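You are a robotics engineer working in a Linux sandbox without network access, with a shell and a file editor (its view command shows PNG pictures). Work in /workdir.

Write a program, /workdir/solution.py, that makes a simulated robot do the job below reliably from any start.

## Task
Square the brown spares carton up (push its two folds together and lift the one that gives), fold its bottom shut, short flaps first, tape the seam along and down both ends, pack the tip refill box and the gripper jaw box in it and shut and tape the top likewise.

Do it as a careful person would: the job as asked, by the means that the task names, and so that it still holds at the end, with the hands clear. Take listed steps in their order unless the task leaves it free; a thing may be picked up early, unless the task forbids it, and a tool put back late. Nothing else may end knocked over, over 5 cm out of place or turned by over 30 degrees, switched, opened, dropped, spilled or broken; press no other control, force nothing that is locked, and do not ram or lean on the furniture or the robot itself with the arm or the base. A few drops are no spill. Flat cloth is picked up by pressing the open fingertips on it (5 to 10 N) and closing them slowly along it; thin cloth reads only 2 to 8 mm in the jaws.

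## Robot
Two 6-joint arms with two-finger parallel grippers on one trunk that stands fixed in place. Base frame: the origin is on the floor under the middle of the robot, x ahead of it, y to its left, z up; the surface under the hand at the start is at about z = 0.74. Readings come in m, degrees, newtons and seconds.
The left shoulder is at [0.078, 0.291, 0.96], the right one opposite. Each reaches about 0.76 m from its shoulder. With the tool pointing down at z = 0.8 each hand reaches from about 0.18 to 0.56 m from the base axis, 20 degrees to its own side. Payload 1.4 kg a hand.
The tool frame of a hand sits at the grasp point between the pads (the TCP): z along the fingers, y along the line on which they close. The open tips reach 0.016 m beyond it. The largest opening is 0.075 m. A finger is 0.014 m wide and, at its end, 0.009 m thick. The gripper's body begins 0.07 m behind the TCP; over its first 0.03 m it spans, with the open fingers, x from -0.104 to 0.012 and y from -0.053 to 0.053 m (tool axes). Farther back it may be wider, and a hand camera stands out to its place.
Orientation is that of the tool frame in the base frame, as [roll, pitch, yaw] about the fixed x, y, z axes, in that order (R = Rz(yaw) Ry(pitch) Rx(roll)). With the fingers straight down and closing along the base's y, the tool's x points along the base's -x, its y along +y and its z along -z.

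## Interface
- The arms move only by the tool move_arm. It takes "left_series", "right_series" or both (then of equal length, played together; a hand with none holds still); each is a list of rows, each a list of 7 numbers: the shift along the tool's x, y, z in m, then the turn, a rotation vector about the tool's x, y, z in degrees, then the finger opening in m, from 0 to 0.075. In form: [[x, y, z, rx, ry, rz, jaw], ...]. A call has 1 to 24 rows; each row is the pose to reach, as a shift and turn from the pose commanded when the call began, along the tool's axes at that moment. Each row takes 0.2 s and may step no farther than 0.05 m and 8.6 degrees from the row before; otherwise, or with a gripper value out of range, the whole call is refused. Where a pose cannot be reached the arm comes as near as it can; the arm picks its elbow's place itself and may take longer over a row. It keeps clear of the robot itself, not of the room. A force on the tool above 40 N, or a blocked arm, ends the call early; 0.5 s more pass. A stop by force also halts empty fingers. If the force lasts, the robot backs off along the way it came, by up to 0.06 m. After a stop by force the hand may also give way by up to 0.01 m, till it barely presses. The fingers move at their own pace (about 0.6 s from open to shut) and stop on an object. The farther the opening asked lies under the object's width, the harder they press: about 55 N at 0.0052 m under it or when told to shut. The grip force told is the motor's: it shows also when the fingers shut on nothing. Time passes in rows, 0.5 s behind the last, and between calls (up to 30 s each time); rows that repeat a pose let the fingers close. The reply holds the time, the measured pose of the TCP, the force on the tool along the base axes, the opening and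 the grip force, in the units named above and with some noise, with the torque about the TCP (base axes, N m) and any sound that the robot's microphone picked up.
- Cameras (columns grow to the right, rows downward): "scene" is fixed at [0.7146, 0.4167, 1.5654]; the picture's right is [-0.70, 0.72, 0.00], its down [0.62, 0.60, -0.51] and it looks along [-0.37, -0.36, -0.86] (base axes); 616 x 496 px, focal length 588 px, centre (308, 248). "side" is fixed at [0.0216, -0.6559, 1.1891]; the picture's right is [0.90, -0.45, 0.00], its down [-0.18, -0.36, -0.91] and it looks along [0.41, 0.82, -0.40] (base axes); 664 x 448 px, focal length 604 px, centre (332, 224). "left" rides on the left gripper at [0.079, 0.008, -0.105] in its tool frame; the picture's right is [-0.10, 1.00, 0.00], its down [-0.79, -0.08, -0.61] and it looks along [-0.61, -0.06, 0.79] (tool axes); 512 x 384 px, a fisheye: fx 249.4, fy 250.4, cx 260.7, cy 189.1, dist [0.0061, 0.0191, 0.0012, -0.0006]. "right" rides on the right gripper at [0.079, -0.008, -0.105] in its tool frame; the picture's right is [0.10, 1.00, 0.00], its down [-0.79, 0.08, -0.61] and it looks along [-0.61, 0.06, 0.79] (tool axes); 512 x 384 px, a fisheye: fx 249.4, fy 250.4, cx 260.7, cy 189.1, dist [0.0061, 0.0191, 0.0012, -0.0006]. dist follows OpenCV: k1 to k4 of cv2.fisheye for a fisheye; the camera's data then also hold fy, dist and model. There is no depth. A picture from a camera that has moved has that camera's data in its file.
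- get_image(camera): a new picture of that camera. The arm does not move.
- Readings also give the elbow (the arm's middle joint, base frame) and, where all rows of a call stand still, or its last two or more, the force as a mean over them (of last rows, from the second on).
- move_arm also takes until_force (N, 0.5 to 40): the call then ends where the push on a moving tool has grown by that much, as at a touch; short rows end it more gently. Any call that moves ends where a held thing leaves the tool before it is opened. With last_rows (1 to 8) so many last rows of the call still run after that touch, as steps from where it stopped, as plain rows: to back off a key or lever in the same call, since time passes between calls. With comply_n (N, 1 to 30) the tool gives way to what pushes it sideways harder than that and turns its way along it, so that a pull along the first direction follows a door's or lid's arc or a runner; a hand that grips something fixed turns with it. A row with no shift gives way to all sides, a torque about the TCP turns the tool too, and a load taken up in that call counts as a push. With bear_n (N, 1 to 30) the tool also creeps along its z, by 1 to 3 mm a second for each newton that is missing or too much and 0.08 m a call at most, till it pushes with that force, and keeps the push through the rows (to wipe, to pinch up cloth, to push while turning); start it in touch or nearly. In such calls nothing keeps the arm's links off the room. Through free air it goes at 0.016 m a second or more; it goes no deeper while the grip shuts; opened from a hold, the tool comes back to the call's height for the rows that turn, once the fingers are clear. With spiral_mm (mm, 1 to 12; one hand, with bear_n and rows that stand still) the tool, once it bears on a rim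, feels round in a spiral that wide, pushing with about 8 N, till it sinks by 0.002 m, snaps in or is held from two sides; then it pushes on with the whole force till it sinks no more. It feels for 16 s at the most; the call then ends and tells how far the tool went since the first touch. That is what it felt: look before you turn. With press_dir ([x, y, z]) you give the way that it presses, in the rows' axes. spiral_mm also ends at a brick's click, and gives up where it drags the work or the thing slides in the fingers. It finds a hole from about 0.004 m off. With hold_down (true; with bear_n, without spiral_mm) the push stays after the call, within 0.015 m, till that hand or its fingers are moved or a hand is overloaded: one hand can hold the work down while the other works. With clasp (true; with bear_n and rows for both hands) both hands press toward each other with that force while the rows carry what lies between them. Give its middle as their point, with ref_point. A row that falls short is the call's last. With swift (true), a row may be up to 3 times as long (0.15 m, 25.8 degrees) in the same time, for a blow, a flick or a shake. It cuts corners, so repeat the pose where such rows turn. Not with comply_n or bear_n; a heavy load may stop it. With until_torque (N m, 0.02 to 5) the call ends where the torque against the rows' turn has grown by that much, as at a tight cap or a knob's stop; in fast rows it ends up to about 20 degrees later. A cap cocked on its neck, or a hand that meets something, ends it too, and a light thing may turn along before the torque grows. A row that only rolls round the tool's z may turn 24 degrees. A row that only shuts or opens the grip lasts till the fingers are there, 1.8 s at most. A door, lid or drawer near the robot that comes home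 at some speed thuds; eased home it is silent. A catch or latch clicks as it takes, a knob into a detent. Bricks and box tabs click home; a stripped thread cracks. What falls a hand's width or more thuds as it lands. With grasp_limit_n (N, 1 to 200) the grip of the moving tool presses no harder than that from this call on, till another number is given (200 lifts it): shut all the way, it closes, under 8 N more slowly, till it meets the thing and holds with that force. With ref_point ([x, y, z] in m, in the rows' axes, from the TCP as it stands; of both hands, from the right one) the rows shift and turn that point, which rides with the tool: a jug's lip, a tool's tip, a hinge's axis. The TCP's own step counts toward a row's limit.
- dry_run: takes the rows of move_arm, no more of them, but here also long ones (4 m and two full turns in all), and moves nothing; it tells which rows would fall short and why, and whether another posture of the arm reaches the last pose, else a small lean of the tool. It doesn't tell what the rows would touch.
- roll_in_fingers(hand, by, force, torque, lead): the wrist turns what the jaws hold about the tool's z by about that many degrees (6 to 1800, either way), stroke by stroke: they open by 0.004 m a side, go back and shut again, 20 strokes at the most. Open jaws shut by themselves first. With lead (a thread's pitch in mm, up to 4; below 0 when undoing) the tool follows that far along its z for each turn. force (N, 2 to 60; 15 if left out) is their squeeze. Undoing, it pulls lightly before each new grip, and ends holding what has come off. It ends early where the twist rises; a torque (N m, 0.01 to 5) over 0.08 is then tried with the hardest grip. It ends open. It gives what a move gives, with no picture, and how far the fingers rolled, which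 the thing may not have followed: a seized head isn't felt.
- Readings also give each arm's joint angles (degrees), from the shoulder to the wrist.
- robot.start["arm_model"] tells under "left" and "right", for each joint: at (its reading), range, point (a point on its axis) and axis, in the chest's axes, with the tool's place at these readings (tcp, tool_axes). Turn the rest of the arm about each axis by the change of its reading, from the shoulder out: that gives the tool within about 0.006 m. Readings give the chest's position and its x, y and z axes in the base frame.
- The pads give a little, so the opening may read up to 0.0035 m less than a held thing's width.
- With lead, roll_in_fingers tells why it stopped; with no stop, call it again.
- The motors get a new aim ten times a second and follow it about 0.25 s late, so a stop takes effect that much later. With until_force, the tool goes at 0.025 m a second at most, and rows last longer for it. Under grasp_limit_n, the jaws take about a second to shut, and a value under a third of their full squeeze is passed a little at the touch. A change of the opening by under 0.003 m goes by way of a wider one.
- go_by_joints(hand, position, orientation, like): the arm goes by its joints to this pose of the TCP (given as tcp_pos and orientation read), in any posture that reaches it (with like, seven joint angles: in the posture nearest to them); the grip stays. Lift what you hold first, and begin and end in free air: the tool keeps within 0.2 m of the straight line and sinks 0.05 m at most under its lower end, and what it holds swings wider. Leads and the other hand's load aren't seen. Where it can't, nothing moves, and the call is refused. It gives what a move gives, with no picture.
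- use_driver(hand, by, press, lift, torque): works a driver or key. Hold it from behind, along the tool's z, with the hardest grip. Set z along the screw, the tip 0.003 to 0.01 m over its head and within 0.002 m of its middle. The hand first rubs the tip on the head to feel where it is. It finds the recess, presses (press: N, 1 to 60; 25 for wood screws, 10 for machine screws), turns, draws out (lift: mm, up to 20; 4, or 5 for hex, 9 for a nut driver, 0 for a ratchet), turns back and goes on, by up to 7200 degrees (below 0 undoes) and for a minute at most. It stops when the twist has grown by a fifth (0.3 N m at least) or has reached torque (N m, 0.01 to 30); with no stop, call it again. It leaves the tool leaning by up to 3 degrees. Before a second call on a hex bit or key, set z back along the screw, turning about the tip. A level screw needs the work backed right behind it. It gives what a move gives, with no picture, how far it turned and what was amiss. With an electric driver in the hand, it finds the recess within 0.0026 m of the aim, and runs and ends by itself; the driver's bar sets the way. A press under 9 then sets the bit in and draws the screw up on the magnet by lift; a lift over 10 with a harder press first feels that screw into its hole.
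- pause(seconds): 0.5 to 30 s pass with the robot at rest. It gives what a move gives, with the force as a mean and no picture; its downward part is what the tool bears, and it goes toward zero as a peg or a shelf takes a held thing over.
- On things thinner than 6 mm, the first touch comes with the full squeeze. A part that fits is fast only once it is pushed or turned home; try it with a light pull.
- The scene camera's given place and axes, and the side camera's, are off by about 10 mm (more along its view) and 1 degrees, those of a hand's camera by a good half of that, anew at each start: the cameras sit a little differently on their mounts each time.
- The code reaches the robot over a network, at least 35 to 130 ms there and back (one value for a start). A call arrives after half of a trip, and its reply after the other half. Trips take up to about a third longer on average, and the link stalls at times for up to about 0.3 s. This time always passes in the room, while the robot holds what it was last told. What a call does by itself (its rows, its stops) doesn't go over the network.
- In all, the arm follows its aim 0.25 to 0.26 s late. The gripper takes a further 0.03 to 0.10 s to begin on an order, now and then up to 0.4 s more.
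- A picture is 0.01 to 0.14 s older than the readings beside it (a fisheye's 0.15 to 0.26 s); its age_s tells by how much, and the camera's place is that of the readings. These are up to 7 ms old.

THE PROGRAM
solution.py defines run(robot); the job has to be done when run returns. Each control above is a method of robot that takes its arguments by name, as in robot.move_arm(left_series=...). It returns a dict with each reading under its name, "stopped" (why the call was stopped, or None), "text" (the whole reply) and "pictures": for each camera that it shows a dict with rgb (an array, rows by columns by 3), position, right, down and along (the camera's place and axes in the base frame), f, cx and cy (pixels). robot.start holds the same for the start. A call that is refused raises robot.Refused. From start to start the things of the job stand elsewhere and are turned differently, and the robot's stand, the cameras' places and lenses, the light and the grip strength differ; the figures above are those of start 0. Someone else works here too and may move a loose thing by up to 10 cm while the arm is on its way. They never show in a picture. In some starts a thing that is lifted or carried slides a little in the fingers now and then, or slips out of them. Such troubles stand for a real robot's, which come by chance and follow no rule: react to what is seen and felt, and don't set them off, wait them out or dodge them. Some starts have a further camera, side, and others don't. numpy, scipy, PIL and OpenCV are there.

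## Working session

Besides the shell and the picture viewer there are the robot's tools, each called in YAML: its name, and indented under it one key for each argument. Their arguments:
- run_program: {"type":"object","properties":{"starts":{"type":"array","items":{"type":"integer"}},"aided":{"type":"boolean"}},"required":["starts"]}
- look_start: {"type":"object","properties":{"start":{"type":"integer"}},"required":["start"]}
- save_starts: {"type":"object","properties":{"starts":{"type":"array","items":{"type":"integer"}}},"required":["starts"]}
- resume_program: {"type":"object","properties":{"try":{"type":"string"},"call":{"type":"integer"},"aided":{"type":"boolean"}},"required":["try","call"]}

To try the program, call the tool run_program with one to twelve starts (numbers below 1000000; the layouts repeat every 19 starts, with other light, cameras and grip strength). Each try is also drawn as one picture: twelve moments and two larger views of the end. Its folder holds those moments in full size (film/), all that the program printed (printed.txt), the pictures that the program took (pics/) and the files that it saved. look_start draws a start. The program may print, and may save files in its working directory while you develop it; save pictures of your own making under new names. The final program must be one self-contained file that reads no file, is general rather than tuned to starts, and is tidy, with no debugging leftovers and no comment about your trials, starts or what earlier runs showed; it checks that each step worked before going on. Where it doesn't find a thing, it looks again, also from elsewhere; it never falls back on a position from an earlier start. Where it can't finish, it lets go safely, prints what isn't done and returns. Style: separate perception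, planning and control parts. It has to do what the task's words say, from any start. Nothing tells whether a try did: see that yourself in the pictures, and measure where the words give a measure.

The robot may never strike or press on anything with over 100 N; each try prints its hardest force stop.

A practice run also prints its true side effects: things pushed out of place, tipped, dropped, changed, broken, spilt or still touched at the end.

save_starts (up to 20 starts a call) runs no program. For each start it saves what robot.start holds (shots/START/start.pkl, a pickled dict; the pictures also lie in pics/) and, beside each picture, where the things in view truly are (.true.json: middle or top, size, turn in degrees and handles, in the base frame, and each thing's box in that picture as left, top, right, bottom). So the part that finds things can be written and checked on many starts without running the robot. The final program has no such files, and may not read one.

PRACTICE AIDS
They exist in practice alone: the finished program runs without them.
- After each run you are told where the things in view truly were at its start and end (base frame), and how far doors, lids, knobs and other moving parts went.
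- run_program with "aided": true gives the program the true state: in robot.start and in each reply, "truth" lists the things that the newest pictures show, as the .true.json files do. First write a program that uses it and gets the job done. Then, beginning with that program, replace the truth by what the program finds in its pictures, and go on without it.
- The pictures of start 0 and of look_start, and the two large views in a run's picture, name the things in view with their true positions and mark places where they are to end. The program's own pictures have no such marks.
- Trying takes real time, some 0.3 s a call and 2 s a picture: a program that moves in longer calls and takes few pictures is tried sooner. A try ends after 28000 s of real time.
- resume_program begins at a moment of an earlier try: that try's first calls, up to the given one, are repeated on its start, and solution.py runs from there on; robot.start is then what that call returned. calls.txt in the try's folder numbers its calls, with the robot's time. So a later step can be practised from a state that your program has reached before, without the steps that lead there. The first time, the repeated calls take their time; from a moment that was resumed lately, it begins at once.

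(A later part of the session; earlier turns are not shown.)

```bash
cd /workdir; cat s/b_models.py; cat dev.py
```

```text
# ======================================================================================================
# Models
# ======================================================================================================

TABLE = 0.74
HANDS = ('left', 'right')
SIDE = {'left': 1, 'right': -1}
OTHER = {'left': 'right', 'right': 'left'}
JOINTS = [0, 1, 3, 4, 5, 6]                 # the third of the seven readings is no joint
JAW_OPEN = 0.075
FINGER_END = 0.016                          # how far the fingers reach beyond the TCP
FINGER_THICK = 0.009
UPPER_ARM = 6                               # how many spheres stand for the upper arm

PALM_SPHERES = np.array(
    [(x, y, -0.07, 0.011) for x in np.linspace(-0.085, 0.002, 5) for y in np.linspace(-0.043, 0.043, 5)]
    + [(-0.044, 0, z, 0.031) for z in (-0.105, -0.13, -0.155, -0.18)]
    + [(-0.083, 0, -0.09, 0.016), (0.05, 0, -0.115, 0.008), (0.03, 0, -0.117, 0.008), (0.01, 0, -0.12, 0.008),
       (0.083, 0, -0.11, 0.021)])
FINGER_SPHERES = np.array([(x, 0, z, 0.005) for x, z in (
    (0.002, 0.011), (-0.002, 0.011), (0.003, -0.005), (0.004, -0.02), (0.005, -0.035), (0.006, -0.05),
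    (-0.013, -0.002), (-0.027, -0.016), (-0.043, -0.03), (-0.062, -0.043), (-0.085, -0.053),
    (-0.02, -0.035), (-0.04, -0.05))])


def placed_spheres(T, spheres):
    return np.c_[apply(T, spheres[:, :3]), spheres[:, 3]]


class Kinematics:
    """One arm's chain of six joints, in the base frame."""

    def __init__(self, model, chest):
        self.at = np.array(model['at'])[JOINTS]
        self.low, self.high = np.array(model['range'])[JOINTS].T
        self.points = np.array(model['point'])[JOINTS] + chest
        self.axes = unit(np.array(model['axis'])[JOINTS])
        self.skews = np.array([skew(axis) for axis in self.axes])
        tool_axes = np.array(model['tool_axes'])
        self.tool = pose(axes(tool_axes[2], tool_axes[0]), np.array(model['tcp']) + chest)

    def chain(self, q):
        """The tool's pose, and a point on the axis of each joint with that axis."""
        turn = (q - self.at)[:, None, None]
        turns = np.eye(3) + sin(turn) * self.skews + (1 - cos(turn)) * self.skews @ self.skews
        R, p, points, directions = np.eye(3), NONE, [], []
        for point, axis, r in zip(self.points, self.axes, turns):
            points.append(R @ point + p)
            directions.append(R @ axis)
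            R = R @ r
            p = points[-1] - R @ point
        return pose(R, p) @ self.tool, np.array(points), np.array(directions)

    def forward(self, q):
        return self.chain(q)[0]

    def jacobian(self, q):
        T, points, directions = self.chain(q)
        return T, np.vstack([np.cross(directions, T[:3, 3] - points).T, directions.T])

    def inverse(self, goal, q, steps=60):
        """The joint angles near q that come nearest to a pose, and by how much they miss it."""
        q = np.array(q, float)
        for _ in range(steps):
            T, J = self.jacobian(q)
            error = np.r_[goal[:3, 3] - T[:3, 3], 0.2 * rotvec(goal[:3, :3] @ T[:3, :3].T)]
            if length(error) < 1e-4:
                break
            J[3:] *= 0.2
            step = np.degrees(np.linalg.solve(J.T @ J + 1e-4 * np.eye(6), J.T @ error))
            q, before = np.clip(q + step * min(1, 20 / abs(step).max()), self.low, self.high), q
            if abs(q - before).max() < 1e-3:
                break
        return q, length(error)

    def ease(self, q, miss=0.0):
        """How many degrees a posture is from the joints' limits and from a stretched elbow."""
        return min((q - self.low).min(), (self.high - q).min(), q[2] - 20) - 1000 * miss

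    def solve(self, goal, q):
        """As inverse, but from other postures too where the one near q falls short."""
        tries = []
        for seed in [q] + [[20, 10, 110, 30, 90, roll] for roll in (0, 80, -80)]:
            tries.append(self.inverse(goal, seed, 30))
            if tries[-1][1] < 1e-3:
                break
        return min(tries, key=lambda tried: tried[1])

    def spheres(self, q, jaw):
        """Spheres that fill the fingers, the palm, the wrist, the forearm and, last, the upper arm."""
        T, P, A = self.chain(q)
        out = np.array([0, jaw / 2 + 0.005, 0, 0])
        hand = np.vstack([FINGER_SPHERES + out, FINGER_SPHERES - out, PALM_SPHERES])
        links = [(*(P[4] + A[4] * t), r) for t, r in ((0, 0.032), (0.03, 0.032), (-0.07, 0.022))]
        links += [(*(P[3] + A[3] * t), 0.034) for t in (-0.01, 0.01)]
        links += [(*((P[3] + P[4] - A[4] * 0.04) / 2), 0.033)]
        links += [(*(P[3] + (P[2] - P[3]) * t), 0.036) for t in np.linspace(0.15, 1, 7)]
        links += [(*P[2], 0.06)] + [(*(P[1] + (P[2] - P[1]) * t), 0.045) for t in np.linspace(0.8, 0, UPPER_ARM - 1)]
        return np.vstack([placed_spheres(T, hand), links])


class Solid:
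    """A convex prism of one colour: a counterclockwise polygon in x and y, drawn out along z."""

    def __init__(self, outline, half_height, colour):
        outline = np.array(outline, float)
        n = len(outline)
        sides = unit(np.roll(outline, -1, axis=0) - outline)
        self.colour = colour
        self.corners = np.vstack([np.c_[outline, np.full(n, z)] for z in (-half_height, half_height)])
        self.half = abs(self.corners).max(axis=0)
        self.normals = np.vstack([np.c_[sides[:, 1], -sides[:, 0], np.zeros(n)], -Z, Z])
        self.offsets = (self.corners @ self.normals.T).max(axis=0)
        marks = []
        for i in range(n):
            j = (i + 1) % n
            for a, b, faces in ((i, j, (i, n)), (i + n, j + n, (i, n + 1)), (j, j + n, (i, j))):
                edge = self.corners[b] - self.corners[a]
                count = int(round(length(edge) / 0.008))
                marks += [(self.corners[a] + edge * (k + 0.5) / count, unit(edge), faces) for k in range(count)]
        self.marks, self.mark_directions, self.mark_faces = map(np.array, zip(*marks))

    def entry(self, T, origin, rays):
        """How far each ray goes before it meets this solid at pose T."""
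        normals = self.normals @ T[:3, :3].T
        room = self.offsets - normals @ (origin - T[:3, 3])
        rate = rays @ normals.T + 1e-12
        enter = np.where(rate < 0, room / rate, 0).max(axis=1)
        leave = np.where(rate > 0, room / rate, np.inf).min(axis=1)
        return np.where(enter < leave, enter, np.inf)


@lru_cache(maxsize=None)
def block(x, y, z, colour=None):
    return Solid([(x / 2, y / 2), (-x / 2, y / 2), (-x / 2, -y / 2), (x / 2, -y / 2)], z / 2, colour)


def disc(radius, height, colour=None):
    return Solid([(radius * cos(a), radius * sin(a)) for a in range(0, 360, 15)], height / 2, colour)


ROBOT_STAND = [(block(0.326, 0.88, 0.116), pose(p=[0, 0, 0.8])), (block(0.06, 0.06, 0.8), pose(p=[-0.035, 0, 1.2])),
               (block(0.09, 0.09, 0.08), pose(p=[0.06, 0.3, 0.89])),
               (block(0.09, 0.09, 0.08), pose(p=[0.06, -0.3, 0.89]))]
TABLE_TOP = (block(0.9, 2.0, 0.2), pose(p=[0.6, 0, TABLE - 0.1]))
ON_TABLE = {'x': 0.03, 'y': 0.03, 'yaw': 15}                 # the ways in which a thing may be off, and how far
IN_AIR = {'x': 0.015, 'y': 0.015, 'z': 0.015, 'roll': 5, 'pitch': 5, 'yaw': 5}


# How a thing is held: its width between the fingers, the grip's force, its weight and where that acts, and its bulk.
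Grip = namedtuple('Grip', 'width force weight balance spheres')


class Thing:
    """Something made of solids, with a pose T and the angles of its hinges."""
    period = 360                            # the turn about the vertical after which it looks the same

    def __init__(self, name, parts, T=np.eye(4), grip=None):
        self.name, self.T, self.grip, self.angles, self.resting = name, T, grip, {}, True
        self._parts = parts

    def parts(self):
        return self._parts

    def freedoms(self):
        return ON_TABLE if self.resting else IN_AIR

    def solids(self):
        return [(solid, self.T @ T) for solid, T in self.parts()]

    def corners(self):
        return np.vstack([apply(T, solid.corners) for solid, T in self.solids()])

    def at(self, T=None, resting=None, angles=()):
        """A copy at another pose or with other angles; one that rests is set down on the table."""
        other = copy.copy(self)
        other.T = self.T if T is None else T
        other.resting = self.resting if resting is None else resting
        other.angles = {**self.angles, **dict(angles)}
        if other.resting:
            other.T = shifted(other.T, Z * (TABLE - other.corners()[:, 2].min()))
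        return other

    def nudged(self, steps):
        """A copy that is shifted and turned along the base's axes, and bent, by the named steps."""
        step = twist(np.array([steps.get(name, 0.0) for name in IN_AIR]))
        angles = {name: angle + steps[name] for name, angle in self.angles.items() if name in steps}
        return self.at(pose(step[:3, :3] @ self.T[:3, :3], self.T[:3, 3] + step[:3, 3]), angles=angles)


LONG, WIDE, BOARD, FLAP, SLOT = 0.21, 0.14, 0.0039, 0.0712, 0.003
WALLS = ('front', 'right', 'back', 'left')
HINGE = {'front': 0.0507, 'back': 0.0507, 'left': 0.0468, 'right': 0.0468}
ENDS = {'upper': 1, 'lower': -1}
FACING = {'front': 'back', 'back': 'front', 'left': 'left', 'right': 'right', 'upper': 'lower', 'lower': 'upper'}
LYING = pose(rot(X, 90))


class Carton(Thing):
    """Axes: x along the long walls to the right wall, y from the front to the back wall, z to the upper end.

    The angle 'wall' lies between the front and the left wall. A flap's angle is 0 in line with its wall
    and 90 when shut. The flat carton lies on its front wall, with the upper end toward the robot.
    """

    def __init__(self):
        super().__init__('carton', None, level(NONE, -90) @ LYING)
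        self.angles = {'wall': 2.0, **{flap: 0.0 for flap in product(ENDS, WALLS)}}

    def parts(self):
        across = X * cos(self.angles['wall']) + Y * sin(self.angles['wall'])
        walls = {'front': (-across * WIDE / 2, X, -Y, LONG), 'back': (across * WIDE / 2, X, Y, LONG),
                 'left': (-X * LONG / 2, across, skew(Z) @ across, WIDE),
                 'right': (X * LONG / 2, across, -skew(Z) @ across, WIDE)}
        parts = []
        for name, (middle, along, out, width) in walls.items():
            parts.append((block(width, 2 * HINGE[name], BOARD, 'card'),
                          pose(axes(out, along), middle + out * BOARD / 2)))
            for end, sign in ENDS.items():
                fold = self.angles[end, name]
                reach = sign * Z * cos(fold) - out * sin(fold)
                face = out * cos(fold) + sign * Z * sin(fold)
                centre = middle + sign * Z * HINGE[name] + reach * FLAP / 2 + face * BOARD / 2
                parts.append((block(width - 2 * SLOT, FLAP, BOARD, 'card'), pose(axes(face, along), centre)))
        return parts

    def freedoms(self):
        if self.angles['wall'] < 5:
            return ON_TABLE
        if abs(self.T[2, 2]) < 0.5:
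            return {**ON_TABLE, 'wall': 8}
        end = 'upper' if self.T[2, 2] > 0 else 'lower'
        return {**ON_TABLE, 'wall': 4, **{(end, name): 8 for name in WALLS}}

    def flap(self, name):
        return self.angles['upper', name]

    def laid(self, footing, wall):
        """A copy that lies on a footing with its walls at this angle."""
        return self.at(footing @ pose(p=X * cos(wall) * WIDE / 2) @ LYING, angles={'wall': wall})

    def folded(self, **flaps):
        """A copy with the named upper flaps at other angles."""
        return self.at(angles={('upper', name): angle for name, angle in flaps.items()})

    def renamed(self):
        """The same carton with upper and lower, and front and back, exchanged."""
        angles = {(FACING[end], FACING[name]): self.angles[end, name] for end, name in product(ENDS, WALLS)}
        return self.at(self.T @ pose(rot(X, 180)), angles={'wall': 180 - self.angles['wall'], **angles})

    def footing(self):
        """Of a lying carton: a level frame on the table under the middle of the front wall."""
        middle = self.T[:3, 3] - self.T[:3, 0] * cos(self.angles['wall']) * WIDE / 2
        return level([*middle[:2], TABLE], yaw_of(self.T))

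    def rim(self):
        """Of a standing carton: a level frame on its axis at the height of the upper long hinges."""
        return level(self.T[:3, 3] + Z * HINGE['front'], yaw_of(self.T))


class Box(Thing):
    period = 180

    def __init__(self, name, size, colour):
        spheres = np.array([(x, 0, 0, 0.03) for x in np.linspace(-1, 1, 4) * (size[0] / 2 - 0.015)])
        super().__init__(name, [(block(*size, colour), np.eye(4))], grip=Grip(size[1], 25, 1.0, NONE, spheres))
        self.size = np.array(size)


ROLLER = 0.0125                             # radius of the tape gun's roller
HANDLE, HANDLE_WAY = np.array([0.001, 0.2325, -0.002]), unit([-0.132, 0.991, 0])
GUN_SPHERES = np.array(
    [(0, 0, z, 0.013) for z in (-0.018, 0, 0.018)] + [(0.024, 0.014, z, 0.006) for z in (-0.022, 0, 0.022)]
    + [(0.044 + 0.036 * cos(a), 0.113 + 0.036 * sin(a), z, 0.018) for a in range(0, 360, 45) for z in (-0.011, 0.011)]
    + [(0.007, y, z, 0.014) for y in (0.03, 0.06) for z in (-0.016, 0.016)]
    + [(0, y, 0, 0.018) for y in np.linspace(0.17, 0.28, 6)])


def tape_gun():
    """Axes: the origin in the roller, x to the side where the tape trails, y to the handle, z along the roller."""
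    return Thing('tape gun', [
        (disc(0.054, 0.0495, 'tape'), pose(p=[0.044, 0.113, 0])),
        (disc(0.037, 0.002, 'blue'), pose(p=[0.044, 0.113, 0.026])),
        (block(0.131, 0.0195, 0.0285, 'blue'), pose(axes(Z, HANDLE_WAY), HANDLE)),
        (block(0.044, 0.06, 0.058), pose(p=[0.008, 0.016, 0])),
        (block(0.03, 0.03, 0.048), pose(p=[0.02, 0.06, 0]))],
        grip=Grip(0.022, 200, 4.3, np.array([0.035, 0.125, 0]), GUN_SPHERES))


def leaflet():
    """A printed sheet that leans back on its stand. Axes: x along its foot, y to its back."""
    return Thing('leaflet', [(block(0.42, 0.306, 0.002, 'paper'), pose(rot(X, 60), [0, -0.02, 0.1325])),
                             (block(0.40, 0.08, 0.18), pose(p=[0, 0.055, 0.09]))], level(NONE, -90))


# ---- DEV ----
import pickle, sys, time, glob, os
np.set_printoptions(precision=1, suppress=True, linewidth=200)
LOG = open('log.txt', 'w')
def where():
    f, out = sys._getframe(1), []
    while f:
        if isinstance(f.f_locals.get('self'), Workplace) and f.f_code.co_name not in ('attempt', '<lambda>', 'find_', '<listcomp>'):
            out.append(f'{f.f_code.co_name}:{f.f_lineno - JOB0}')
        f = f.f_back
    return '<'.join(out[:2])
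def log(*a, loud=False):
    print(f'[{SPY.n}]', *a, file=LOG, flush=True)
    if loud: print(f'[{SPY.n}]', *a)
def mm(v): return np.round(1000 * np.asarray(v)).astype(int)
class Spy:
    def __init__(s, robot):
        s.robot, s.start, s.Refused, s.n, s.t, s.truth, s.job, s.looks = robot, robot.start, robot.Refused, 0, robot.start['t'], {}, None, 0
        s.last, s.moved = robot.start, 0
    def __getattr__(s, name):
        def call(**kw):
            s.n += 1
            r = getattr(s.robot, name)(**kw); s.t = r.get('t', s.t)
            for t in r.get('truth', ()): s.truth[t['name'].replace('brown spares carton', 'c').strip()] = dict(t, n=s.n)
            if name != 'get_image': s.last = r; s.moved = s.n
            return r
        return call
def true_thing(thing):
    t = {k: v for k, v in SPY.truth.items() if v['n'] >= SPY.moved}
    if thing.name == CARTON:
        best = None
        if thing.angles['wall'] < 5 and 'c' in t: return thing.laid(level(t['c']['centre'], wrapped(t['c']['yaw'] + 90, 180) - 90), 2)
        for flip in (0, 1):
            nm = lambda w: FACING[w] if flip else w
            ends = dict(zip(ENDS, ('top', 'bottom') if flip else ('bottom', 'top'))); A = {}
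            for w in ('left', 'right', 'back'):
                if f'c {w} wall' in t: A['wall'] = t[f'c {w} wall']['now'] if (w != 'back') != flip else 180 - t[f'c {w} wall']['now']
            names = []
            for w in ('front', 'back', 'left', 'right'):
                names.append('c' if nm(w) == 'front' else f'c {nm(w)} wall')
                for e in ENDS:
                    names.append(f'c {nm(w)} {ends[e]} flap')
                    if names[-1] in t: A[e, w] = t[names[-1]]['now']
            c = thing.at(np.eye(4), False, A); pairs = [(T[:3, 3], t[n]['centre']) for (_, T), n in zip(c.solids(), names) if n in t]
            if len(pairs) < 4: return None
            P, Q = map(np.array, zip(*pairs)); R = Rotation.align_vectors(Q - Q.mean(0), P - P.mean(0))[0].as_matrix()
            c = c.at(pose(R, Q.mean(0) - R @ P.mean(0)))
            if best is None or apart(c.T, thing.T)[1] < apart(best.T, thing.T)[1]: best = c
        return best
    g = t.get('blue tape gun' if thing.name == GUN else thing.name)
    if g is None: return None
    if thing.name == GUN:
        a = thing.T[:3, :3] @ [-0.03, 0.09, 0]; b = np.array(g['handles'][0]) - g['centre']
        R = Rotation.align_vectors([unit(b)], [unit(a)])[0].as_matrix() @ thing.T[:3, :3]
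        return thing.at(pose(R, np.array(g['centre']) - R @ [0.031, 0.147, 0]), False)
    if thing.name == LEAFLET: return thing.at(level(g['centre'], g['yaw']))
    return thing.at(level(g['centre'], yaw_of(thing.T) + wrapped(g['yaw'] - yaw_of(thing.T), 180)), False)
def tell(t):
    s = f'{mm(t.T[:3, 3])} y{yaw_of(t.T):.0f}'
    if t.name == CARTON:
        s += f" up{t.T[2, 2]:.1f} w{t.angles['wall']:.0f} " + ' '.join(','.join(f'{t.angles[e, w]:.0f}' for w in WALLS) for e in ENDS)
    return s
class Keeper(pickle.Pickler):
    def persistent_id(s, o):
        if o is SPY: return 'SPY'
        if isinstance(o, type) and globals().get(o.__name__) is o and o.__module__ == Job.__module__: return o.__name__
class Loader(pickle.Unpickler):
    def persistent_load(s, n): return globals()[n]
def keep(name, o):
    with open(name, 'wb') as f: Keeper(f).dump(o)
_init = Picture.__init__
def init(self, *a): _init(self, *a); self.args = a
Picture.__init__ = init
_locate = locate
def locate(pictures, guesses, others, *a):
    t0 = time.process_time(); thing, verdict = _locate(pictures, guesses, others, *a); t0 = time.process_time() - t0
    true = true_thing(thing); r = LASTFIT.get(id(thing)); SPY.looks += 1; LASTFIT.clear()
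    keep(f'look{SPY.looks:03d}.pkl', dict(pictures=[p.args for p in pictures], guesses=guesses, others=others, more=a, thing=thing, true=true, where=where(), truth=SPY.truth))
    s = f'L{SPY.looks} {where()} {thing.name} {verdict} ' + (f'{r.found[0]:.0f}/{r.expected[0]:.0f} s{min(99, 1000 * r.scatter):.1f} ' if r else '') + f'{t0:.0f}s {tell(thing)}'
    if true:
        true = true.at(getattr(SPY.job, 'bias', np.eye(4)) @ true.T, False)
        s += f' err {mm((thing.T - true.T)[:3, 3])} {apart(thing.T, true.T)[1]:.1f}' + (' true' + tell(true).split(' up')[1][4:] if thing.name == CARTON and true.angles['wall'] > 5 else '')
    log(s); return thing, verdict
LASTFIT = {}; _fit = fit
def fit(*a, **k):
    r = _fit(*a, **k); LASTFIT[id(r.things[0])] = r; return r
_calibrate = calibrate
def calibrate(kin, mounts, sightings, carton):
    r = _calibrate(kin, mounts, sightings, carton); true = true_thing(r[2]); keep('calib.pkl', (mounts, sightings, carton, true))
    if true: SPY.job.bias = r[2].T @ inv(true.T)
    log('calib', ''.join(s.camera[0].upper() if s.q is None else s.camera[0] for s in sightings), *r[0].values(), *[untwist(inv(mounts[k]) @ r[1][k]) * [1e3, 1e3, 1e3, 1, 1, 1] for k in mounts], 'err', true and mm((r[2].T - true.T)[:3, 3]))
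    return r
MOVES = []
_play = Rig._play
def play(self, plan, **k):
    try: _play(self, plan, **k)
    finally:
        x = [l for l in SPY.last['text'].split('\n') if not l.startswith(('left_', 'right_', 'chest', 't:', 'left joints', 'right joints', 'stop'))]
        log(' ', where(), *[f"{h[0]} e{mm(a.error())} w{1000 * a.width:.0f} F{np.round(SPY.last[h + '_ft_force']).astype(int)}" for h in plan for a in [self.arms[h]]], *x, truth_now())
        w = where().split(':')[0]
        MOVES.extend(dict(n=SPY.n, h=h, w=where(), q=a.q, aim=a.q_aim, ways=a.ways, trim=a.trim, wrench=a.wrench, load=a.load and a.load.name, F=SPY.last[h + '_ft_force'], rows=len(plan[h])) for h in plan for a in [self.arms[h]])
        if w in globals().get('WATCH', {}):
            for cam in WATCH[w]:
                try: cv2.imwrite(f'w{SPY.n:04d}_{cam}.jpg', SPY.robot.get_image(camera=cam)['pictures'][cam]['rgb'][..., ::-1]); SPY.n += 1
                except Exception: pass
def truth_now():
    if CARTON not in SPY.job.things: return ''
    t = true_thing(SPY.job.things[CARTON].at(resting=False, angles={'wall': max(6, SPY.job.things[CARTON].angles['wall'])}))
    if t is None: return ''
    T = getattr(SPY.job, 'bias', np.eye(4)) @ t.T
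    s = f"| {mm(T[:3, 3])} y{yaw_of(T):.0f} r{np.degrees(np.arctan2(T[2, 1], T[2, 2])):.0f} p{np.degrees(np.arcsin(T[2, 0])):.0f} w{t.angles['wall']:.0f} " + ','.join(f"{t.angles['upper', w]:.0f}" for w in WALLS)
    same, SPY.told = s == SPY.__dict__.get('told', ''), s
    return '' if same else s
Rig._play = play
_route = route
def route(*a, **k):
    r = _route(*a, **k)
    if r[0] > 0.005: log('route lack', a[0].name, mm(r[0]), where())
    return r
_Int = Interrupted.__init__
def Int(self, *a):
    _Int(self, *a); log('INTERRUPTED', where(), str(a[0])[:110], loud=True); SPY.ints = SPY.__dict__.get('ints', 0) + 1
    if SPY.ints > globals().get('INTS', 3): raise SystemExit
Interrupted.__init__ = Int
_find = Workplace.find
def find_(self, *a, **k):
    r = _find(self, *a, **k); keep(f'state{SPY.n:04d}.pkl', (SPY.t, SPY.step, self)); return r
Workplace.find = find_
_attempt = Workplace.attempt
def attempt(self, step, *a):
    SPY.step += 1; SPY.job = self
    if SPY.step < SPY.first: return
    log('STEP', self.steps()[SPY.step][0], f'{SPY.t:.0f}s cpu {time.process_time():.0f}'); keep(f'state{SPY.n:04d}.pkl', (SPY.t, SPY.step, self))
    if SPY.step > globals().get('LAST', 99): raise SystemExit
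    return _attempt(self, step, *a)
Workplace.attempt = attempt
_run, _Job = run, Job
def run(robot):
    global SPY
    SPY = Spy(robot); SPY.step, SPY.first = -1, 0
    if robot.start['t'] > 0:
        _, SPY.first, job = Loader(open(glob.glob(f'/workdir/runs/{RESUME[0]}*/state{RESUME[1]:04d}.pkl')[0], 'rb')).load(); SPY.n = RESUME[1]
        for arm in job.arms.values(): arm.read(robot.start)
        Job.__init__ = lambda self, robot: (self.__dict__.update(job.__dict__), globals().get('on_resume', lambda j: 0)(self))[0]
    try: _run(SPY)
    except SystemExit: pass
    keep('moves.pkl', MOVES)
    log('END', f'{SPY.t:.0f}s cpu {time.process_time():.0f}', loud=True)
```

```bash
cd /workdir; cat s/c_perception.py
```

```text
# ======================================================================================================
# Perception
# ======================================================================================================

# Hue and saturation are the angle and the length of (log R/G, log G/B), with the table taken as a grey of 120.
# The contrast is the mix of red, green and blue that falls at the edge of a patch.
Colour = namedtuple('Colour', 'hue saturation brightness contrast')
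ANY = (-np.inf, np.inf)
COLOURS = {'card': Colour((38, 72), (0.31, 1.1), (28, 999), (1, 0, -1)),
           'tape': Colour((42, 72), (0.62, 1.3), (28, 999), (1, 0, -1)),
           'yellow': Colour((74, 105), (0.2, 9), (28, 999), (1, 0, -1)),
           'blue': Colour((-175, -100), (0.18, 9), (28, 999), (-1, 0, 1)),
           'paper': Colour((0, 110), (0.04, 0.25), (160, 999), (0.5, 0.2, 0)),
           'finger': Colour(ANY, (0, 0.25), (0, 85), (-0.3, -0.3, -0.3))}
VEIL_STEP = 4                               # pixels between the rays that trace what hides a thing


def sample(image, pixels):
    """The image's values at a table of pixel positions."""
    return cv2.remap(image, pixels.astype(np.float32), None, cv2.INTER_LINEAR, borderMode=cv2.BORDER_REPLICATE)


def nearest_solid(solids, origin, rays):
    return np.min([np.full(len(rays), np.inf)] + [solid.entry(T, origin, rays) for solid, T in solids], axis=0)


def nearest_sphere(spheres, origin, rays):
    centres = spheres[:, :3] - origin
    along = rays @ centres.T
    chord = spheres[:, 3] ** 2 - (centres ** 2).sum(axis=1) + along ** 2
    return np.where((chord > 0) & (along > 0), along - np.sqrt(abs(chord)), np.inf).min(axis=1)


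def camera_pose(data):
    return pose(axes(data['along'], np.array(data['right'])), data['position'])


class Picture:
    """A picture with its lens, the camera's pose, how well that is known, and where the robot hides the room."""

    def __init__(self, data, T, slack, robot, gains):
        self.data, self.T, self.slack = data, T, np.repeat(slack, 3)
        self.focal = np.array([data['f'], data.get('fy', data['f'])])
        self.centre = np.array([data['cx'], data['cy']])
        self.fisheye = np.r_[data['dist'][::-1], 1] if 'dist' in data else None
        rgb = cv2.GaussianBlur(data['rgb'].astype(np.float32), (0, 0), 0.7) + 3
        self.size = np.array(rgb.shape[1::-1])
        self.grid = np.stack(np.meshgrid(*(np.arange(0, n + VEIL_STEP, VEIL_STEP) for n in self.size)), axis=-1)
        self.veil = self._trace(robot)
        self.gains = self._table_gains(rgb, gains)
        self.rgb = rgb * self.gains
        red, green, blue = cv2.split(self.rgb)
        self.brightness = np.maximum(red, blue)
        self.saturation, hue = cv2.cartToPolar(np.log(red / green), np.log(green / blue), angleInDegrees=True)
        self.hue, self._masks = wrapped(hue), {}

    def _trace(self, robot):
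        rays, origin = self.rays(self.grid.reshape(-1, 2)), self.T[:3, 3]
        robot = robot[length(robot[:, :3] - origin) > robot[:, 3] + 0.028] * [1, 1, 1, 1.2] + [0, 0, 0, 0.005]
        depth = np.minimum(nearest_sphere(robot, origin, rays), nearest_solid(ROBOT_STAND, origin, rays))
        return cv2.erode(np.minimum(depth, 9).reshape(self.grid.shape[:2]), np.ones((3, 3)))

    def _table_gains(self, rgb, last):
        points = np.array(list(product(np.arange(0.22, 0.56, 0.01), np.arange(-0.5, 0.5, 0.01), [TABLE])))
        colours = sample(rgb, self.project(points)[None])[0][self.sees(points)]
        tints = np.log(colours / colours[:, 1:2])
        grey = colours[(abs(tints).max(axis=1) < 0.2) & (colours[:, 1] > 50)]
        return 120 / np.median(grey, axis=0) if len(grey) > 150 else last

    def project(self, points):
        local = (points - self.T[:3, 3]) @ self.T[:3, :3]
        if self.fisheye is None:
            return local[:, :2] / np.maximum(local[:, 2:], 1e-3) * self.focal + self.centre
        angle = np.minimum(np.arctan2(length(local[:, :2]), local[:, 2]), 1.7)
        radius = angle * np.polyval(self.fisheye, angle ** 2)
        return unit(local[:, :2]) * radius[:, None] * self.focal + self.centre

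    def rays(self, pixels):
        flat = (pixels - self.centre) / self.focal
        if self.fisheye is None:
            return unit(np.c_[flat, np.ones(len(flat))]) @ self.T[:3, :3].T
        angle = radius = length(flat)
        for _ in range(8):
            angle = radius / np.polyval(self.fisheye, angle ** 2)
        return np.c_[unit(flat) * np.sin(angle)[:, None], np.cos(angle)] @ self.T[:3, :3].T

    def sees(self, points, veil=None):
        """Which points lie in the picture and before the veil."""
        pixels = self.project(points)
        inside = ((pixels > 4) & (pixels < self.size - 5)).all(axis=1)
        column, row = np.where(inside, np.round(pixels.T / VEIL_STEP), 0).astype(int)
        return inside & ((self.veil if veil is None else veil)[row, column] > length(points - self.T[:3, 3]))

    def mask(self, colour):
        if colour not in self._masks:
            measures = zip((self.hue, self.saturation, self.brightness), COLOURS[colour])
            self._masks[colour] = np.float32(np.all([(low <= m) & (m < high) for m, (low, high) in measures], axis=0))
        return self._masks[colour]

    def evidence(self, colour):
        """An image that is 1 on patches of a colour, with the labels on them, and -1 on bare grey."""
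        patches = self.mask(colour).astype(np.uint8)
        if colour == 'paper':
            patches = cv2.morphologyEx(patches, cv2.MORPH_CLOSE, np.ones((15, 15)))
        elif colour != 'card':
            joined = cv2.dilate(cv2.medianBlur(patches, 3), np.ones((7, 7)))
            for outline in cv2.findContours(joined, cv2.RETR_EXTERNAL, cv2.CHAIN_APPROX_SIMPLE)[0]:
                cv2.fillConvexPoly(joined, cv2.convexHull(outline), 1)
            patches = cv2.erode(joined, np.ones((7, 7)))
        return np.float32(np.where(patches, 1, np.where((self.saturation < 0.13) & (self.brightness < 165), -1, -0.1)))


def marks_of(thing):
    """The points along all edges of a thing."""
    return np.vstack([apply(T, solid.marks) for solid, T in thing.solids()])


def blends(colour, background):
    """Whether an edge of this colour can't be trusted against that background."""
    return background in (None, colour) or (colour in ('card', 'paper') and background != 'blue')


def outline(picture, thing, others):
    """The marks of a thing that the picture should show against a background of another colour.

    Gives their numbers, the directions that lead out of the thing at them, and their colours.
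    """
    origin, solids = picture.T[:3, 3], thing.solids()
    numbers, points, outward, colours, first = [], [], [], [], 0
    for solid, T in solids:
        facing = solid.normals @ apply(inv(T), origin) > solid.offsets
        rim = np.flatnonzero((facing[solid.mark_faces].sum(axis=1) == 1) & (solid.colour is not None))
        points.append(apply(T, solid.marks[rim]))
        out = unit(np.cross(points[-1] - origin, solid.mark_directions[rim] @ T[:3, :3].T))
        bulge = solid.normals[solid.mark_faces[rim]].sum(axis=1) @ T[:3, :3].T
        outward.append(out * np.sign((out * bulge).sum(axis=1))[:, None])
        numbers.append(first + rim)
        colours += [solid.colour] * len(rim)
        first += len(solid.marks)
    numbers, points, outward, colours = *map(np.concatenate, (numbers, points, outward)), np.array(colours)
    distance = length(points - origin)
    pixel = outward * (distance / picture.focal[0])[:, None]
    inner, near, outer = (unit(points + k * pixel - origin) for k in (-3, 0.2, 4))
    around = [solid for other in others for solid in other.solids()]
    free = picture.sees(points) & (nearest_solid(around, origin, inner) > distance)
    for solid, T in solids + around:
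        met = np.minimum(solid.entry(T, origin, near), solid.entry(T, origin, outer))
        blending = np.isin(colours, [colour for colour in COLOURS if blends(colour, solid.colour)])
        free &= np.where(blending, met == np.inf, met > distance - 0.004)
    return numbers[free], outward[free], colours[free]


def find_edges(picture, points, outward, colours, window):
    """Looks across an outline for where its colour ends.

    Gives how many pixels farther out that is (nan if it isn't found), and the pixels that a point's shift
    along each axis is worth.
    """
    pixels = picture.project(points)
    slopes = np.stack([picture.project(points + 1e-5 * axis) - pixels for axis in (X, Y, Z)], axis=2) / 1e-5
    along = np.einsum('nij,nj->ni', slopes, np.cross(outward, points - picture.T[:3, 3]))
    across = unit(np.c_[-along[:, 1], along[:, 0]])
    worth = np.einsum('ni,nij->nj', across, slopes)
    sign = np.sign((worth * outward).sum(axis=1))[:, None]
    steps = np.arange(-window - 3.5, window + 3.6, 0.5)
    lines = pixels[:, None] + (sign * across)[:, None] * steps[None, :, None]
    fall, own = np.zeros(lines.shape[:2]), np.zeros(lines.shape[:2], bool)
    for colour in set(colours):
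        rows = colours == colour
        contrast = sample(picture.rgb, lines[rows]) @ COLOURS[colour].contrast
        fall[rows] = np.roll(contrast, 2, axis=1) - np.roll(contrast, -2, axis=1)
        own[rows] = sample(picture.mask(colour), lines[rows]) > 0.5
    peak = (fall >= np.roll(fall, 1, axis=1)) & (fall > np.roll(fall, -1, axis=1)) & (fall > 7)
    peak &= (np.roll(own, 2, axis=1) | np.roll(own, 5, axis=1)) & ~np.roll(own, -6, axis=1)
    peak &= (abs(steps) <= window) & ((lines > 3) & (lines < picture.size - 4)).all(axis=2)
    best = np.where(peak, fall / (1 + (2 * steps / window) ** 2), 0).argmax(axis=1).clip(1, len(steps) - 2)
    rows = np.arange(len(points))
    before, at, after = (fall[rows, best + k] for k in (-1, 0, 1))
    fine = 0.25 * (before - after) / np.minimum(before - 2 * at + after, -1e-6)
    return np.where(peak[rows, best], steps[best] + fine, np.nan), sign * worth


def camera_effects(picture, points, worth):
    """By how many pixels each point crosses its edge as the camera shifts or turns by its slack."""
    R, levers = picture.T[:3, :3], points - picture.T[:3, 3]
    return -np.c_[worth @ R, np.radians(np.cross(levers, worth) @ R)] * picture.slack


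def robust_step(effects, misses, scales, state):
    """The step that takes up most of the misses, heedless of wild ones, while it keeps the state near zero."""
    step = np.zeros(len(state))
    for relax in (4, 2, 1, 1, 1):
        weights = 1 / ((relax * scales) ** 2 + (misses - effects @ step) ** 2)
        information = effects.T @ (weights[:, None] * effects)
        step = np.linalg.solve(information + np.eye(len(state)), effects.T @ (weights * misses) - state)
    return step, information


Fit = namedtuple('Fit', 'things cameras found expected scatter information')


def fit(pictures, things, freedoms, others=(), reach=0.025):
    """Lays the outlines of things on their edges in the pictures.

    freedoms gives for each thing the names of what may change, with how far each is thought to be off.
    The pose of each camera gives way too, as far as its slack allows.
    """
    pictures = [copy.copy(picture) for picture in pictures]
    spreads = np.concatenate([list(free.values()) for free in freedoms] + [p.slack for p in pictures])
    starts = np.cumsum([0] + [len(free) for free in freedoms] + [6] * len(pictures))
    guesses, cameras, state = things, [p.T for p in pictures], np.zeros(len(spreads))
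    for span in (reach, reach, reach / 2, reach / 4, 0, 0):
        rows, misses, owners, scales = [], [], [], []
        expected = np.zeros(len(things))
        for i, (thing, free) in enumerate(zip(things, freedoms)):
            marks = marks_of(thing)
            motions = [(marks_of(thing.nudged({name: 1e-3 * far})) - marks) / 1e-3 for name, far in free.items()]
            for j, picture in enumerate(pictures, len(things)):
                numbers, outward, colours = outline(picture, thing, [*others, *things[:i], *things[i + 1:]])
                if len(numbers) < 4:
                    continue
                distance = np.median(length(marks[numbers] - picture.T[:3, 3]))
                window = int(np.clip(span * picture.focal[0] / distance, 3, 45))
                miss, worth = find_edges(picture, marks[numbers], outward, colours, window)
                row = np.zeros((len(numbers), len(state)))
                for k, motion in enumerate(motions):
                    row[:, starts[i] + k] = (worth * motion[numbers]).sum(axis=1)
                row[:, starts[j]:starts[j + 1]] = camera_effects(picture, marks[numbers], worth)
                seen = np.isfinite(miss)
                expected[i] += len(miss)
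                rows.append(row[seen])
                misses.append(miss[seen])
                owners.append(np.full(seen.sum(), i))
                scales.append(np.full(seen.sum(), max(0.7, window / 5)))
        if not rows:
            return Fit(guesses, cameras, expected, expected, np.inf, np.zeros((len(state),) * 2))
        rows, misses, owners, scales = map(np.concatenate, (rows, misses, owners, scales))
        step, information = robust_step(rows, misses, scales, state)
        state = state + step
        changes = np.split(state * spreads, starts[1:-1])
        things = [guess.nudged(dict(zip(free, change))) for guess, free, change in zip(guesses, freedoms, changes)]
        for picture, T, change in zip(pictures, cameras, changes[len(things):]):
            picture.T = T @ twist(change)
    found = np.bincount(owners[abs(misses - rows @ step) < 1.5], minlength=len(things))
    scatter = length(spreads[:2] * np.sqrt(np.diag(np.linalg.inv(information + np.eye(len(state))))[:2]))
    return Fit(things, [p.T for p in pictures], found, expected, scatter, information / np.outer(spreads, spreads))


def search(pictures, thing, others, region, yaws, count=3):
    """Tries a resting thing at all places of a region, turned by each yaw; gives where it covers its colours best."""
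    cell, border = 0.005, 64
    xs, ys = (np.arange(low - border * cell, high + border * cell, cell) for low, high in region)
    floor = np.stack(np.meshgrid(xs, ys, indexing='ij'), axis=-1).reshape(-1, 2)
    points, colours = [], []
    for solid, T in thing.solids():
        if solid.colour:
            middle = solid.corners.mean(axis=0)
            for share, every in ((0.92, 3), (0.55, 6)):
                points.append(apply(T, middle + share * (solid.marks[::every] - middle)))
                colours += [solid.colour] * len(points[-1])
    points = np.vstack(points) - thing.T[:3, 3] * [1, 1, 0]
    storey = 0.01 if np.ptp(points[:, 2]) < 0.08 else 0.025
    layers = list(zip(colours, TABLE + storey * np.round((points[:, 2] - TABLE) / storey)))
    maps = {layer: np.zeros((len(xs), len(ys)), np.float32) for layer in layers}
    around = [solid for other in others for solid in other.solids()]
    for picture in pictures:
        hidden = nearest_solid(around, picture.T[:3, 3], picture.rays(picture.grid.reshape(-1, 2)))
        veil = np.minimum(picture.veil, hidden.reshape(picture.veil.shape))
        evidence = {colour: np.where(cv2.resize(hidden.reshape(veil.shape), picture.size) < 9, 0, 1).astype(np.float32)
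                    * picture.evidence(colour) for colour in set(colours)}
        for (colour, height), layer in maps.items():
            spots = np.c_[floor, np.full(len(floor), height)]
            values = sample(evidence[colour], picture.project(spots).reshape(*layer.shape, 2))
            layer += values * picture.sees(spots, veil).reshape(layer.shape)
    scores = np.zeros((len(yaws), len(xs) - 2 * border, len(ys) - 2 * border), np.float32)
    for score, yaw in zip(scores, yaws):
        for layer, (i, j) in zip(layers, border + np.round((points @ rot(Z, yaw).T)[:, :2] / cell).astype(int)):
            score += maps[layer][i:i + score.shape[0], j:j + score.shape[1]]
    places = []
    while len(places) < count and scores.max() > 0.15 * len(points):
        k, i, j = np.unravel_index(scores.argmax(), scores.shape)
        places.append(thing.at(pose(rot(Z, yaws[k]) @ thing.T[:3, :3], [xs[i + border], ys[j + border], 0])))
        scores[abs(wrapped(yaws - yaws[k], thing.period)) < 20, max(i - 5, 0):i + 6, max(j - 5, 0):j + 6] = 0
    return places


def locate(pictures, guesses, others, region=None, turn=180):
    """Finds a thing in the pictures, at one of the guessed poses or else anywhere in a region.

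    Gives the thing as it fits best and a verdict: 'seen', 'hidden' if the pictures can't tell, or 'lost'.
    """
    def merit(result):
        """Of fits that look alike, the first is preferred, and then the nearest to a guess of the same posture."""
        T = result.things[0].T
        way = min(length((T - guess.T)[:3, 3]) + length((T - guess.T)[2, :3]) for guess in guesses)
        return 2 * result.found[0] - result.expected[0] - 100 * way + 15 * (result is results[0])

    def share(result):
        return result.found[0] / max(result.expected[0], 1)

    results = [fit(pictures, [guess], [guess.freedoms()], others) for guess in guesses]
    if region is not None and (share(max(results, key=merit)) < 0.75 or max(results, key=merit).found[0] < 25):
        for guess in guesses:
            yaws = np.arange(-min(turn, guess.period / 2), min(turn, guess.period / 2), 6.0)
            results += [fit(pictures, [place], [place.freedoms()], others)
                        for place in search(pictures, guess, others, region, yaws)]
    best = max(results, key=merit)
    if best.found[0] >= 25 and share(best) >= 0.6 and best.scatter < max(0.009, 2 * min(p.slack[0] for p in pictures)):
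        return best.things[0], 'seen'
    return guesses[0], 'lost' if results[0].expected[0] >= 25 and share(results[0]) < 0.6 else 'hidden'


Sighting = namedtuple('Sighting', 'camera q T information')
JOINT_SCATTER = np.array([0.15, 0.2, 0.2, 0.4, 0.4, 0.5])
SCENE_SLACK = (0.012, 1.1)


def sight(picture, carton, others, camera, q=None):
    """Where a camera stands relative to the carton, going by its picture alone; None if that shows too little."""
    result = fit([picture], [carton], [{}], others, reach=0.04)
    if result.found[0] < max(40, 0.7 * result.expected[0]):
        return None
    return Sighting(camera, q, inv(carton.T) @ result.cameras[0], result.information)


# Stretches of an open finger's outline as its own camera sees them, and the side on which the finger ends.
FINGER_EDGES = [((-0.0268, 0.0406, 0.0055), (-0.0434, 0.0406, -0.0205), -Y),
                ((0.0015, 0.0453, 0.0095), (0.0035, 0.0469, -0.0085), Y),
                ((0.0045, 0.0497, -0.0185), (0.0065, 0.0574, -0.0425), Y)]


def sight_fingers(picture, hand):
    """Where a hand's camera sits on the tool, going by the open fingers in a picture whose pose is the mount."""
    points, outward = [], []
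    for (start, end, side), mirror in product(FINGER_EDGES, ([1, 1, 1], [1, -1, 1])):
        points.append(np.linspace(start, end, 10) * mirror)
        out = unit(np.cross(points[-1] - picture.T[:3, 3], points[-1][-1] - points[-1][0]))
        outward.append(out * np.sign(out @ (side * mirror))[:, None])
    points, outward, mount, state = np.vstack(points), np.vstack(outward), picture.T, np.zeros(6)
    for window in (16, 10, 5, 3, 3):
        misses, worth = find_edges(picture, points, outward, np.full(len(points), 'finger'), window)
        seen = np.isfinite(misses)
        effects = camera_effects(picture, points, worth)[seen]
        step, information = robust_step(effects, misses[seen], max(0.7, window / 5), state)
        state = state + step
        picture.T = mount @ twist(state * picture.slack)
    if (abs(misses[seen]) < 1).sum() < 0.7 * len(points):
        return None
    return Sighting(hand, None, picture.T, information / np.outer(picture.slack, picture.slack))


def calibrate(kinematics, mounts, sightings, carton):
    """Finds the errors of the joint readings and the cameras' mounts from sightings of the carton and the fingers.

    Gives the offsets of each arm's joints, the true mount of each camera, and the carton where it truly lies.
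    """
    spreads = np.r_[0.05, 0.05, 5, np.repeat(SCENE_SLACK, 3), np.tile([1.5] * 6 + [0.006] * 3 + [0.5] * 3, 2)]
    weights = []
    for seen in sightings:
        scatter = np.linalg.inv(seen.information + np.diag(np.repeat([0.1, 20.0], 3) ** -2))
        scatter += np.diag(np.repeat([0.0008, 0.1], 3) ** 2)
        if seen.q is not None:
            T = kinematics[seen.camera].forward(seen.q) @ mounts[seen.camera]
            effects = np.array([untwist(inv(T) @ kinematics[seen.camera].forward(seen.q + step) @ mounts[seen.camera])
                                for step in np.diag(JOINT_SCATTER)])
            scatter += effects.T @ effects
        weights.append(np.linalg.cholesky(np.linalg.inv(scatter)).T)

    def unpack(state):
        place, scene, left, left_mount, right, right_mount = np.split(state * spreads, [3, 9, 15, 21, 27])
        errors = {'scene': scene, 'left': left_mount, 'right': right_mount}
        return ({'left': left, 'right': right}, {camera: T @ twist(errors[camera]) for camera, T in mounts.items()},
                pose(rot(Z, place[2]) @ carton.T[:3, :3], carton.T[:3, 3] + [*place[:2], 0]))

    def misses(state):
        offsets, cameras, place = unpack(state)
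        out = [state]
        for seen, weight in zip(sightings, weights):
            T = cameras[seen.camera]
            if seen.q is not None:
                T = inv(place) @ kinematics[seen.camera].forward(seen.q + offsets[seen.camera]) @ T
            elif seen.camera == 'scene':
                T = inv(place) @ T
            miss = weight @ untwist(inv(seen.T) @ T)
            out.append(miss / (1 + miss @ miss / 25) ** 0.25)
        return np.concatenate(out)

    offsets, cameras, place = unpack(least_squares(misses, np.zeros(len(spreads)), ftol=1e-4).x)
    return offsets, cameras, carton.at(place)


class Cameras:
    """Takes pictures, each with the best knowledge of where its camera stands."""

    def __init__(self, robot, arms):
        self.robot, self.arms = robot, arms
        self.mounts, self.gains = {}, dict.fromkeys(('scene', *HANDS), np.ones(3, np.float32))
        self.slack = {'scene': SCENE_SLACK, **dict.fromkeys(HANDS, (0.012, 2.5))}

    def take(self, name, slack=None):
        data = self.robot.get_image(camera=name)['pictures'][name]
        arm = self.arms.get(name)
        T = self.mounts.setdefault(name, inv(arm.reading) @ camera_pose(data) if arm else camera_pose(data))
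        robot = np.vstack([each.kinematics.spheres(each.q, each.width) for each in self.arms.values()])
        picture = Picture(data, arm.T @ T if arm else T, slack or self.slack[name], robot, self.gains[name])
        self.gains[name] = picture.gains
        return picture

    def sight_fingers(self, hand, pictures):
        """In the median of many pictures the room blurs away and the fingers stay."""
        data = {**pictures[0].data, 'rgb': np.median([p.data['rgb'] * p.gains for p in pictures], axis=0)}
        nothing = np.array([[0, 0, -9, 0]])
        return sight_fingers(Picture(data, self.mounts[hand], (0.007, 0.5), nothing, np.ones(3, np.float32)), hand)

    def adopt(self, mounts, sighted):
        self.mounts = mounts
        self.slack.update({name: (0.0015, 0.12) if name == 'scene' else (0.002, 0.5) for name in sighted})
```

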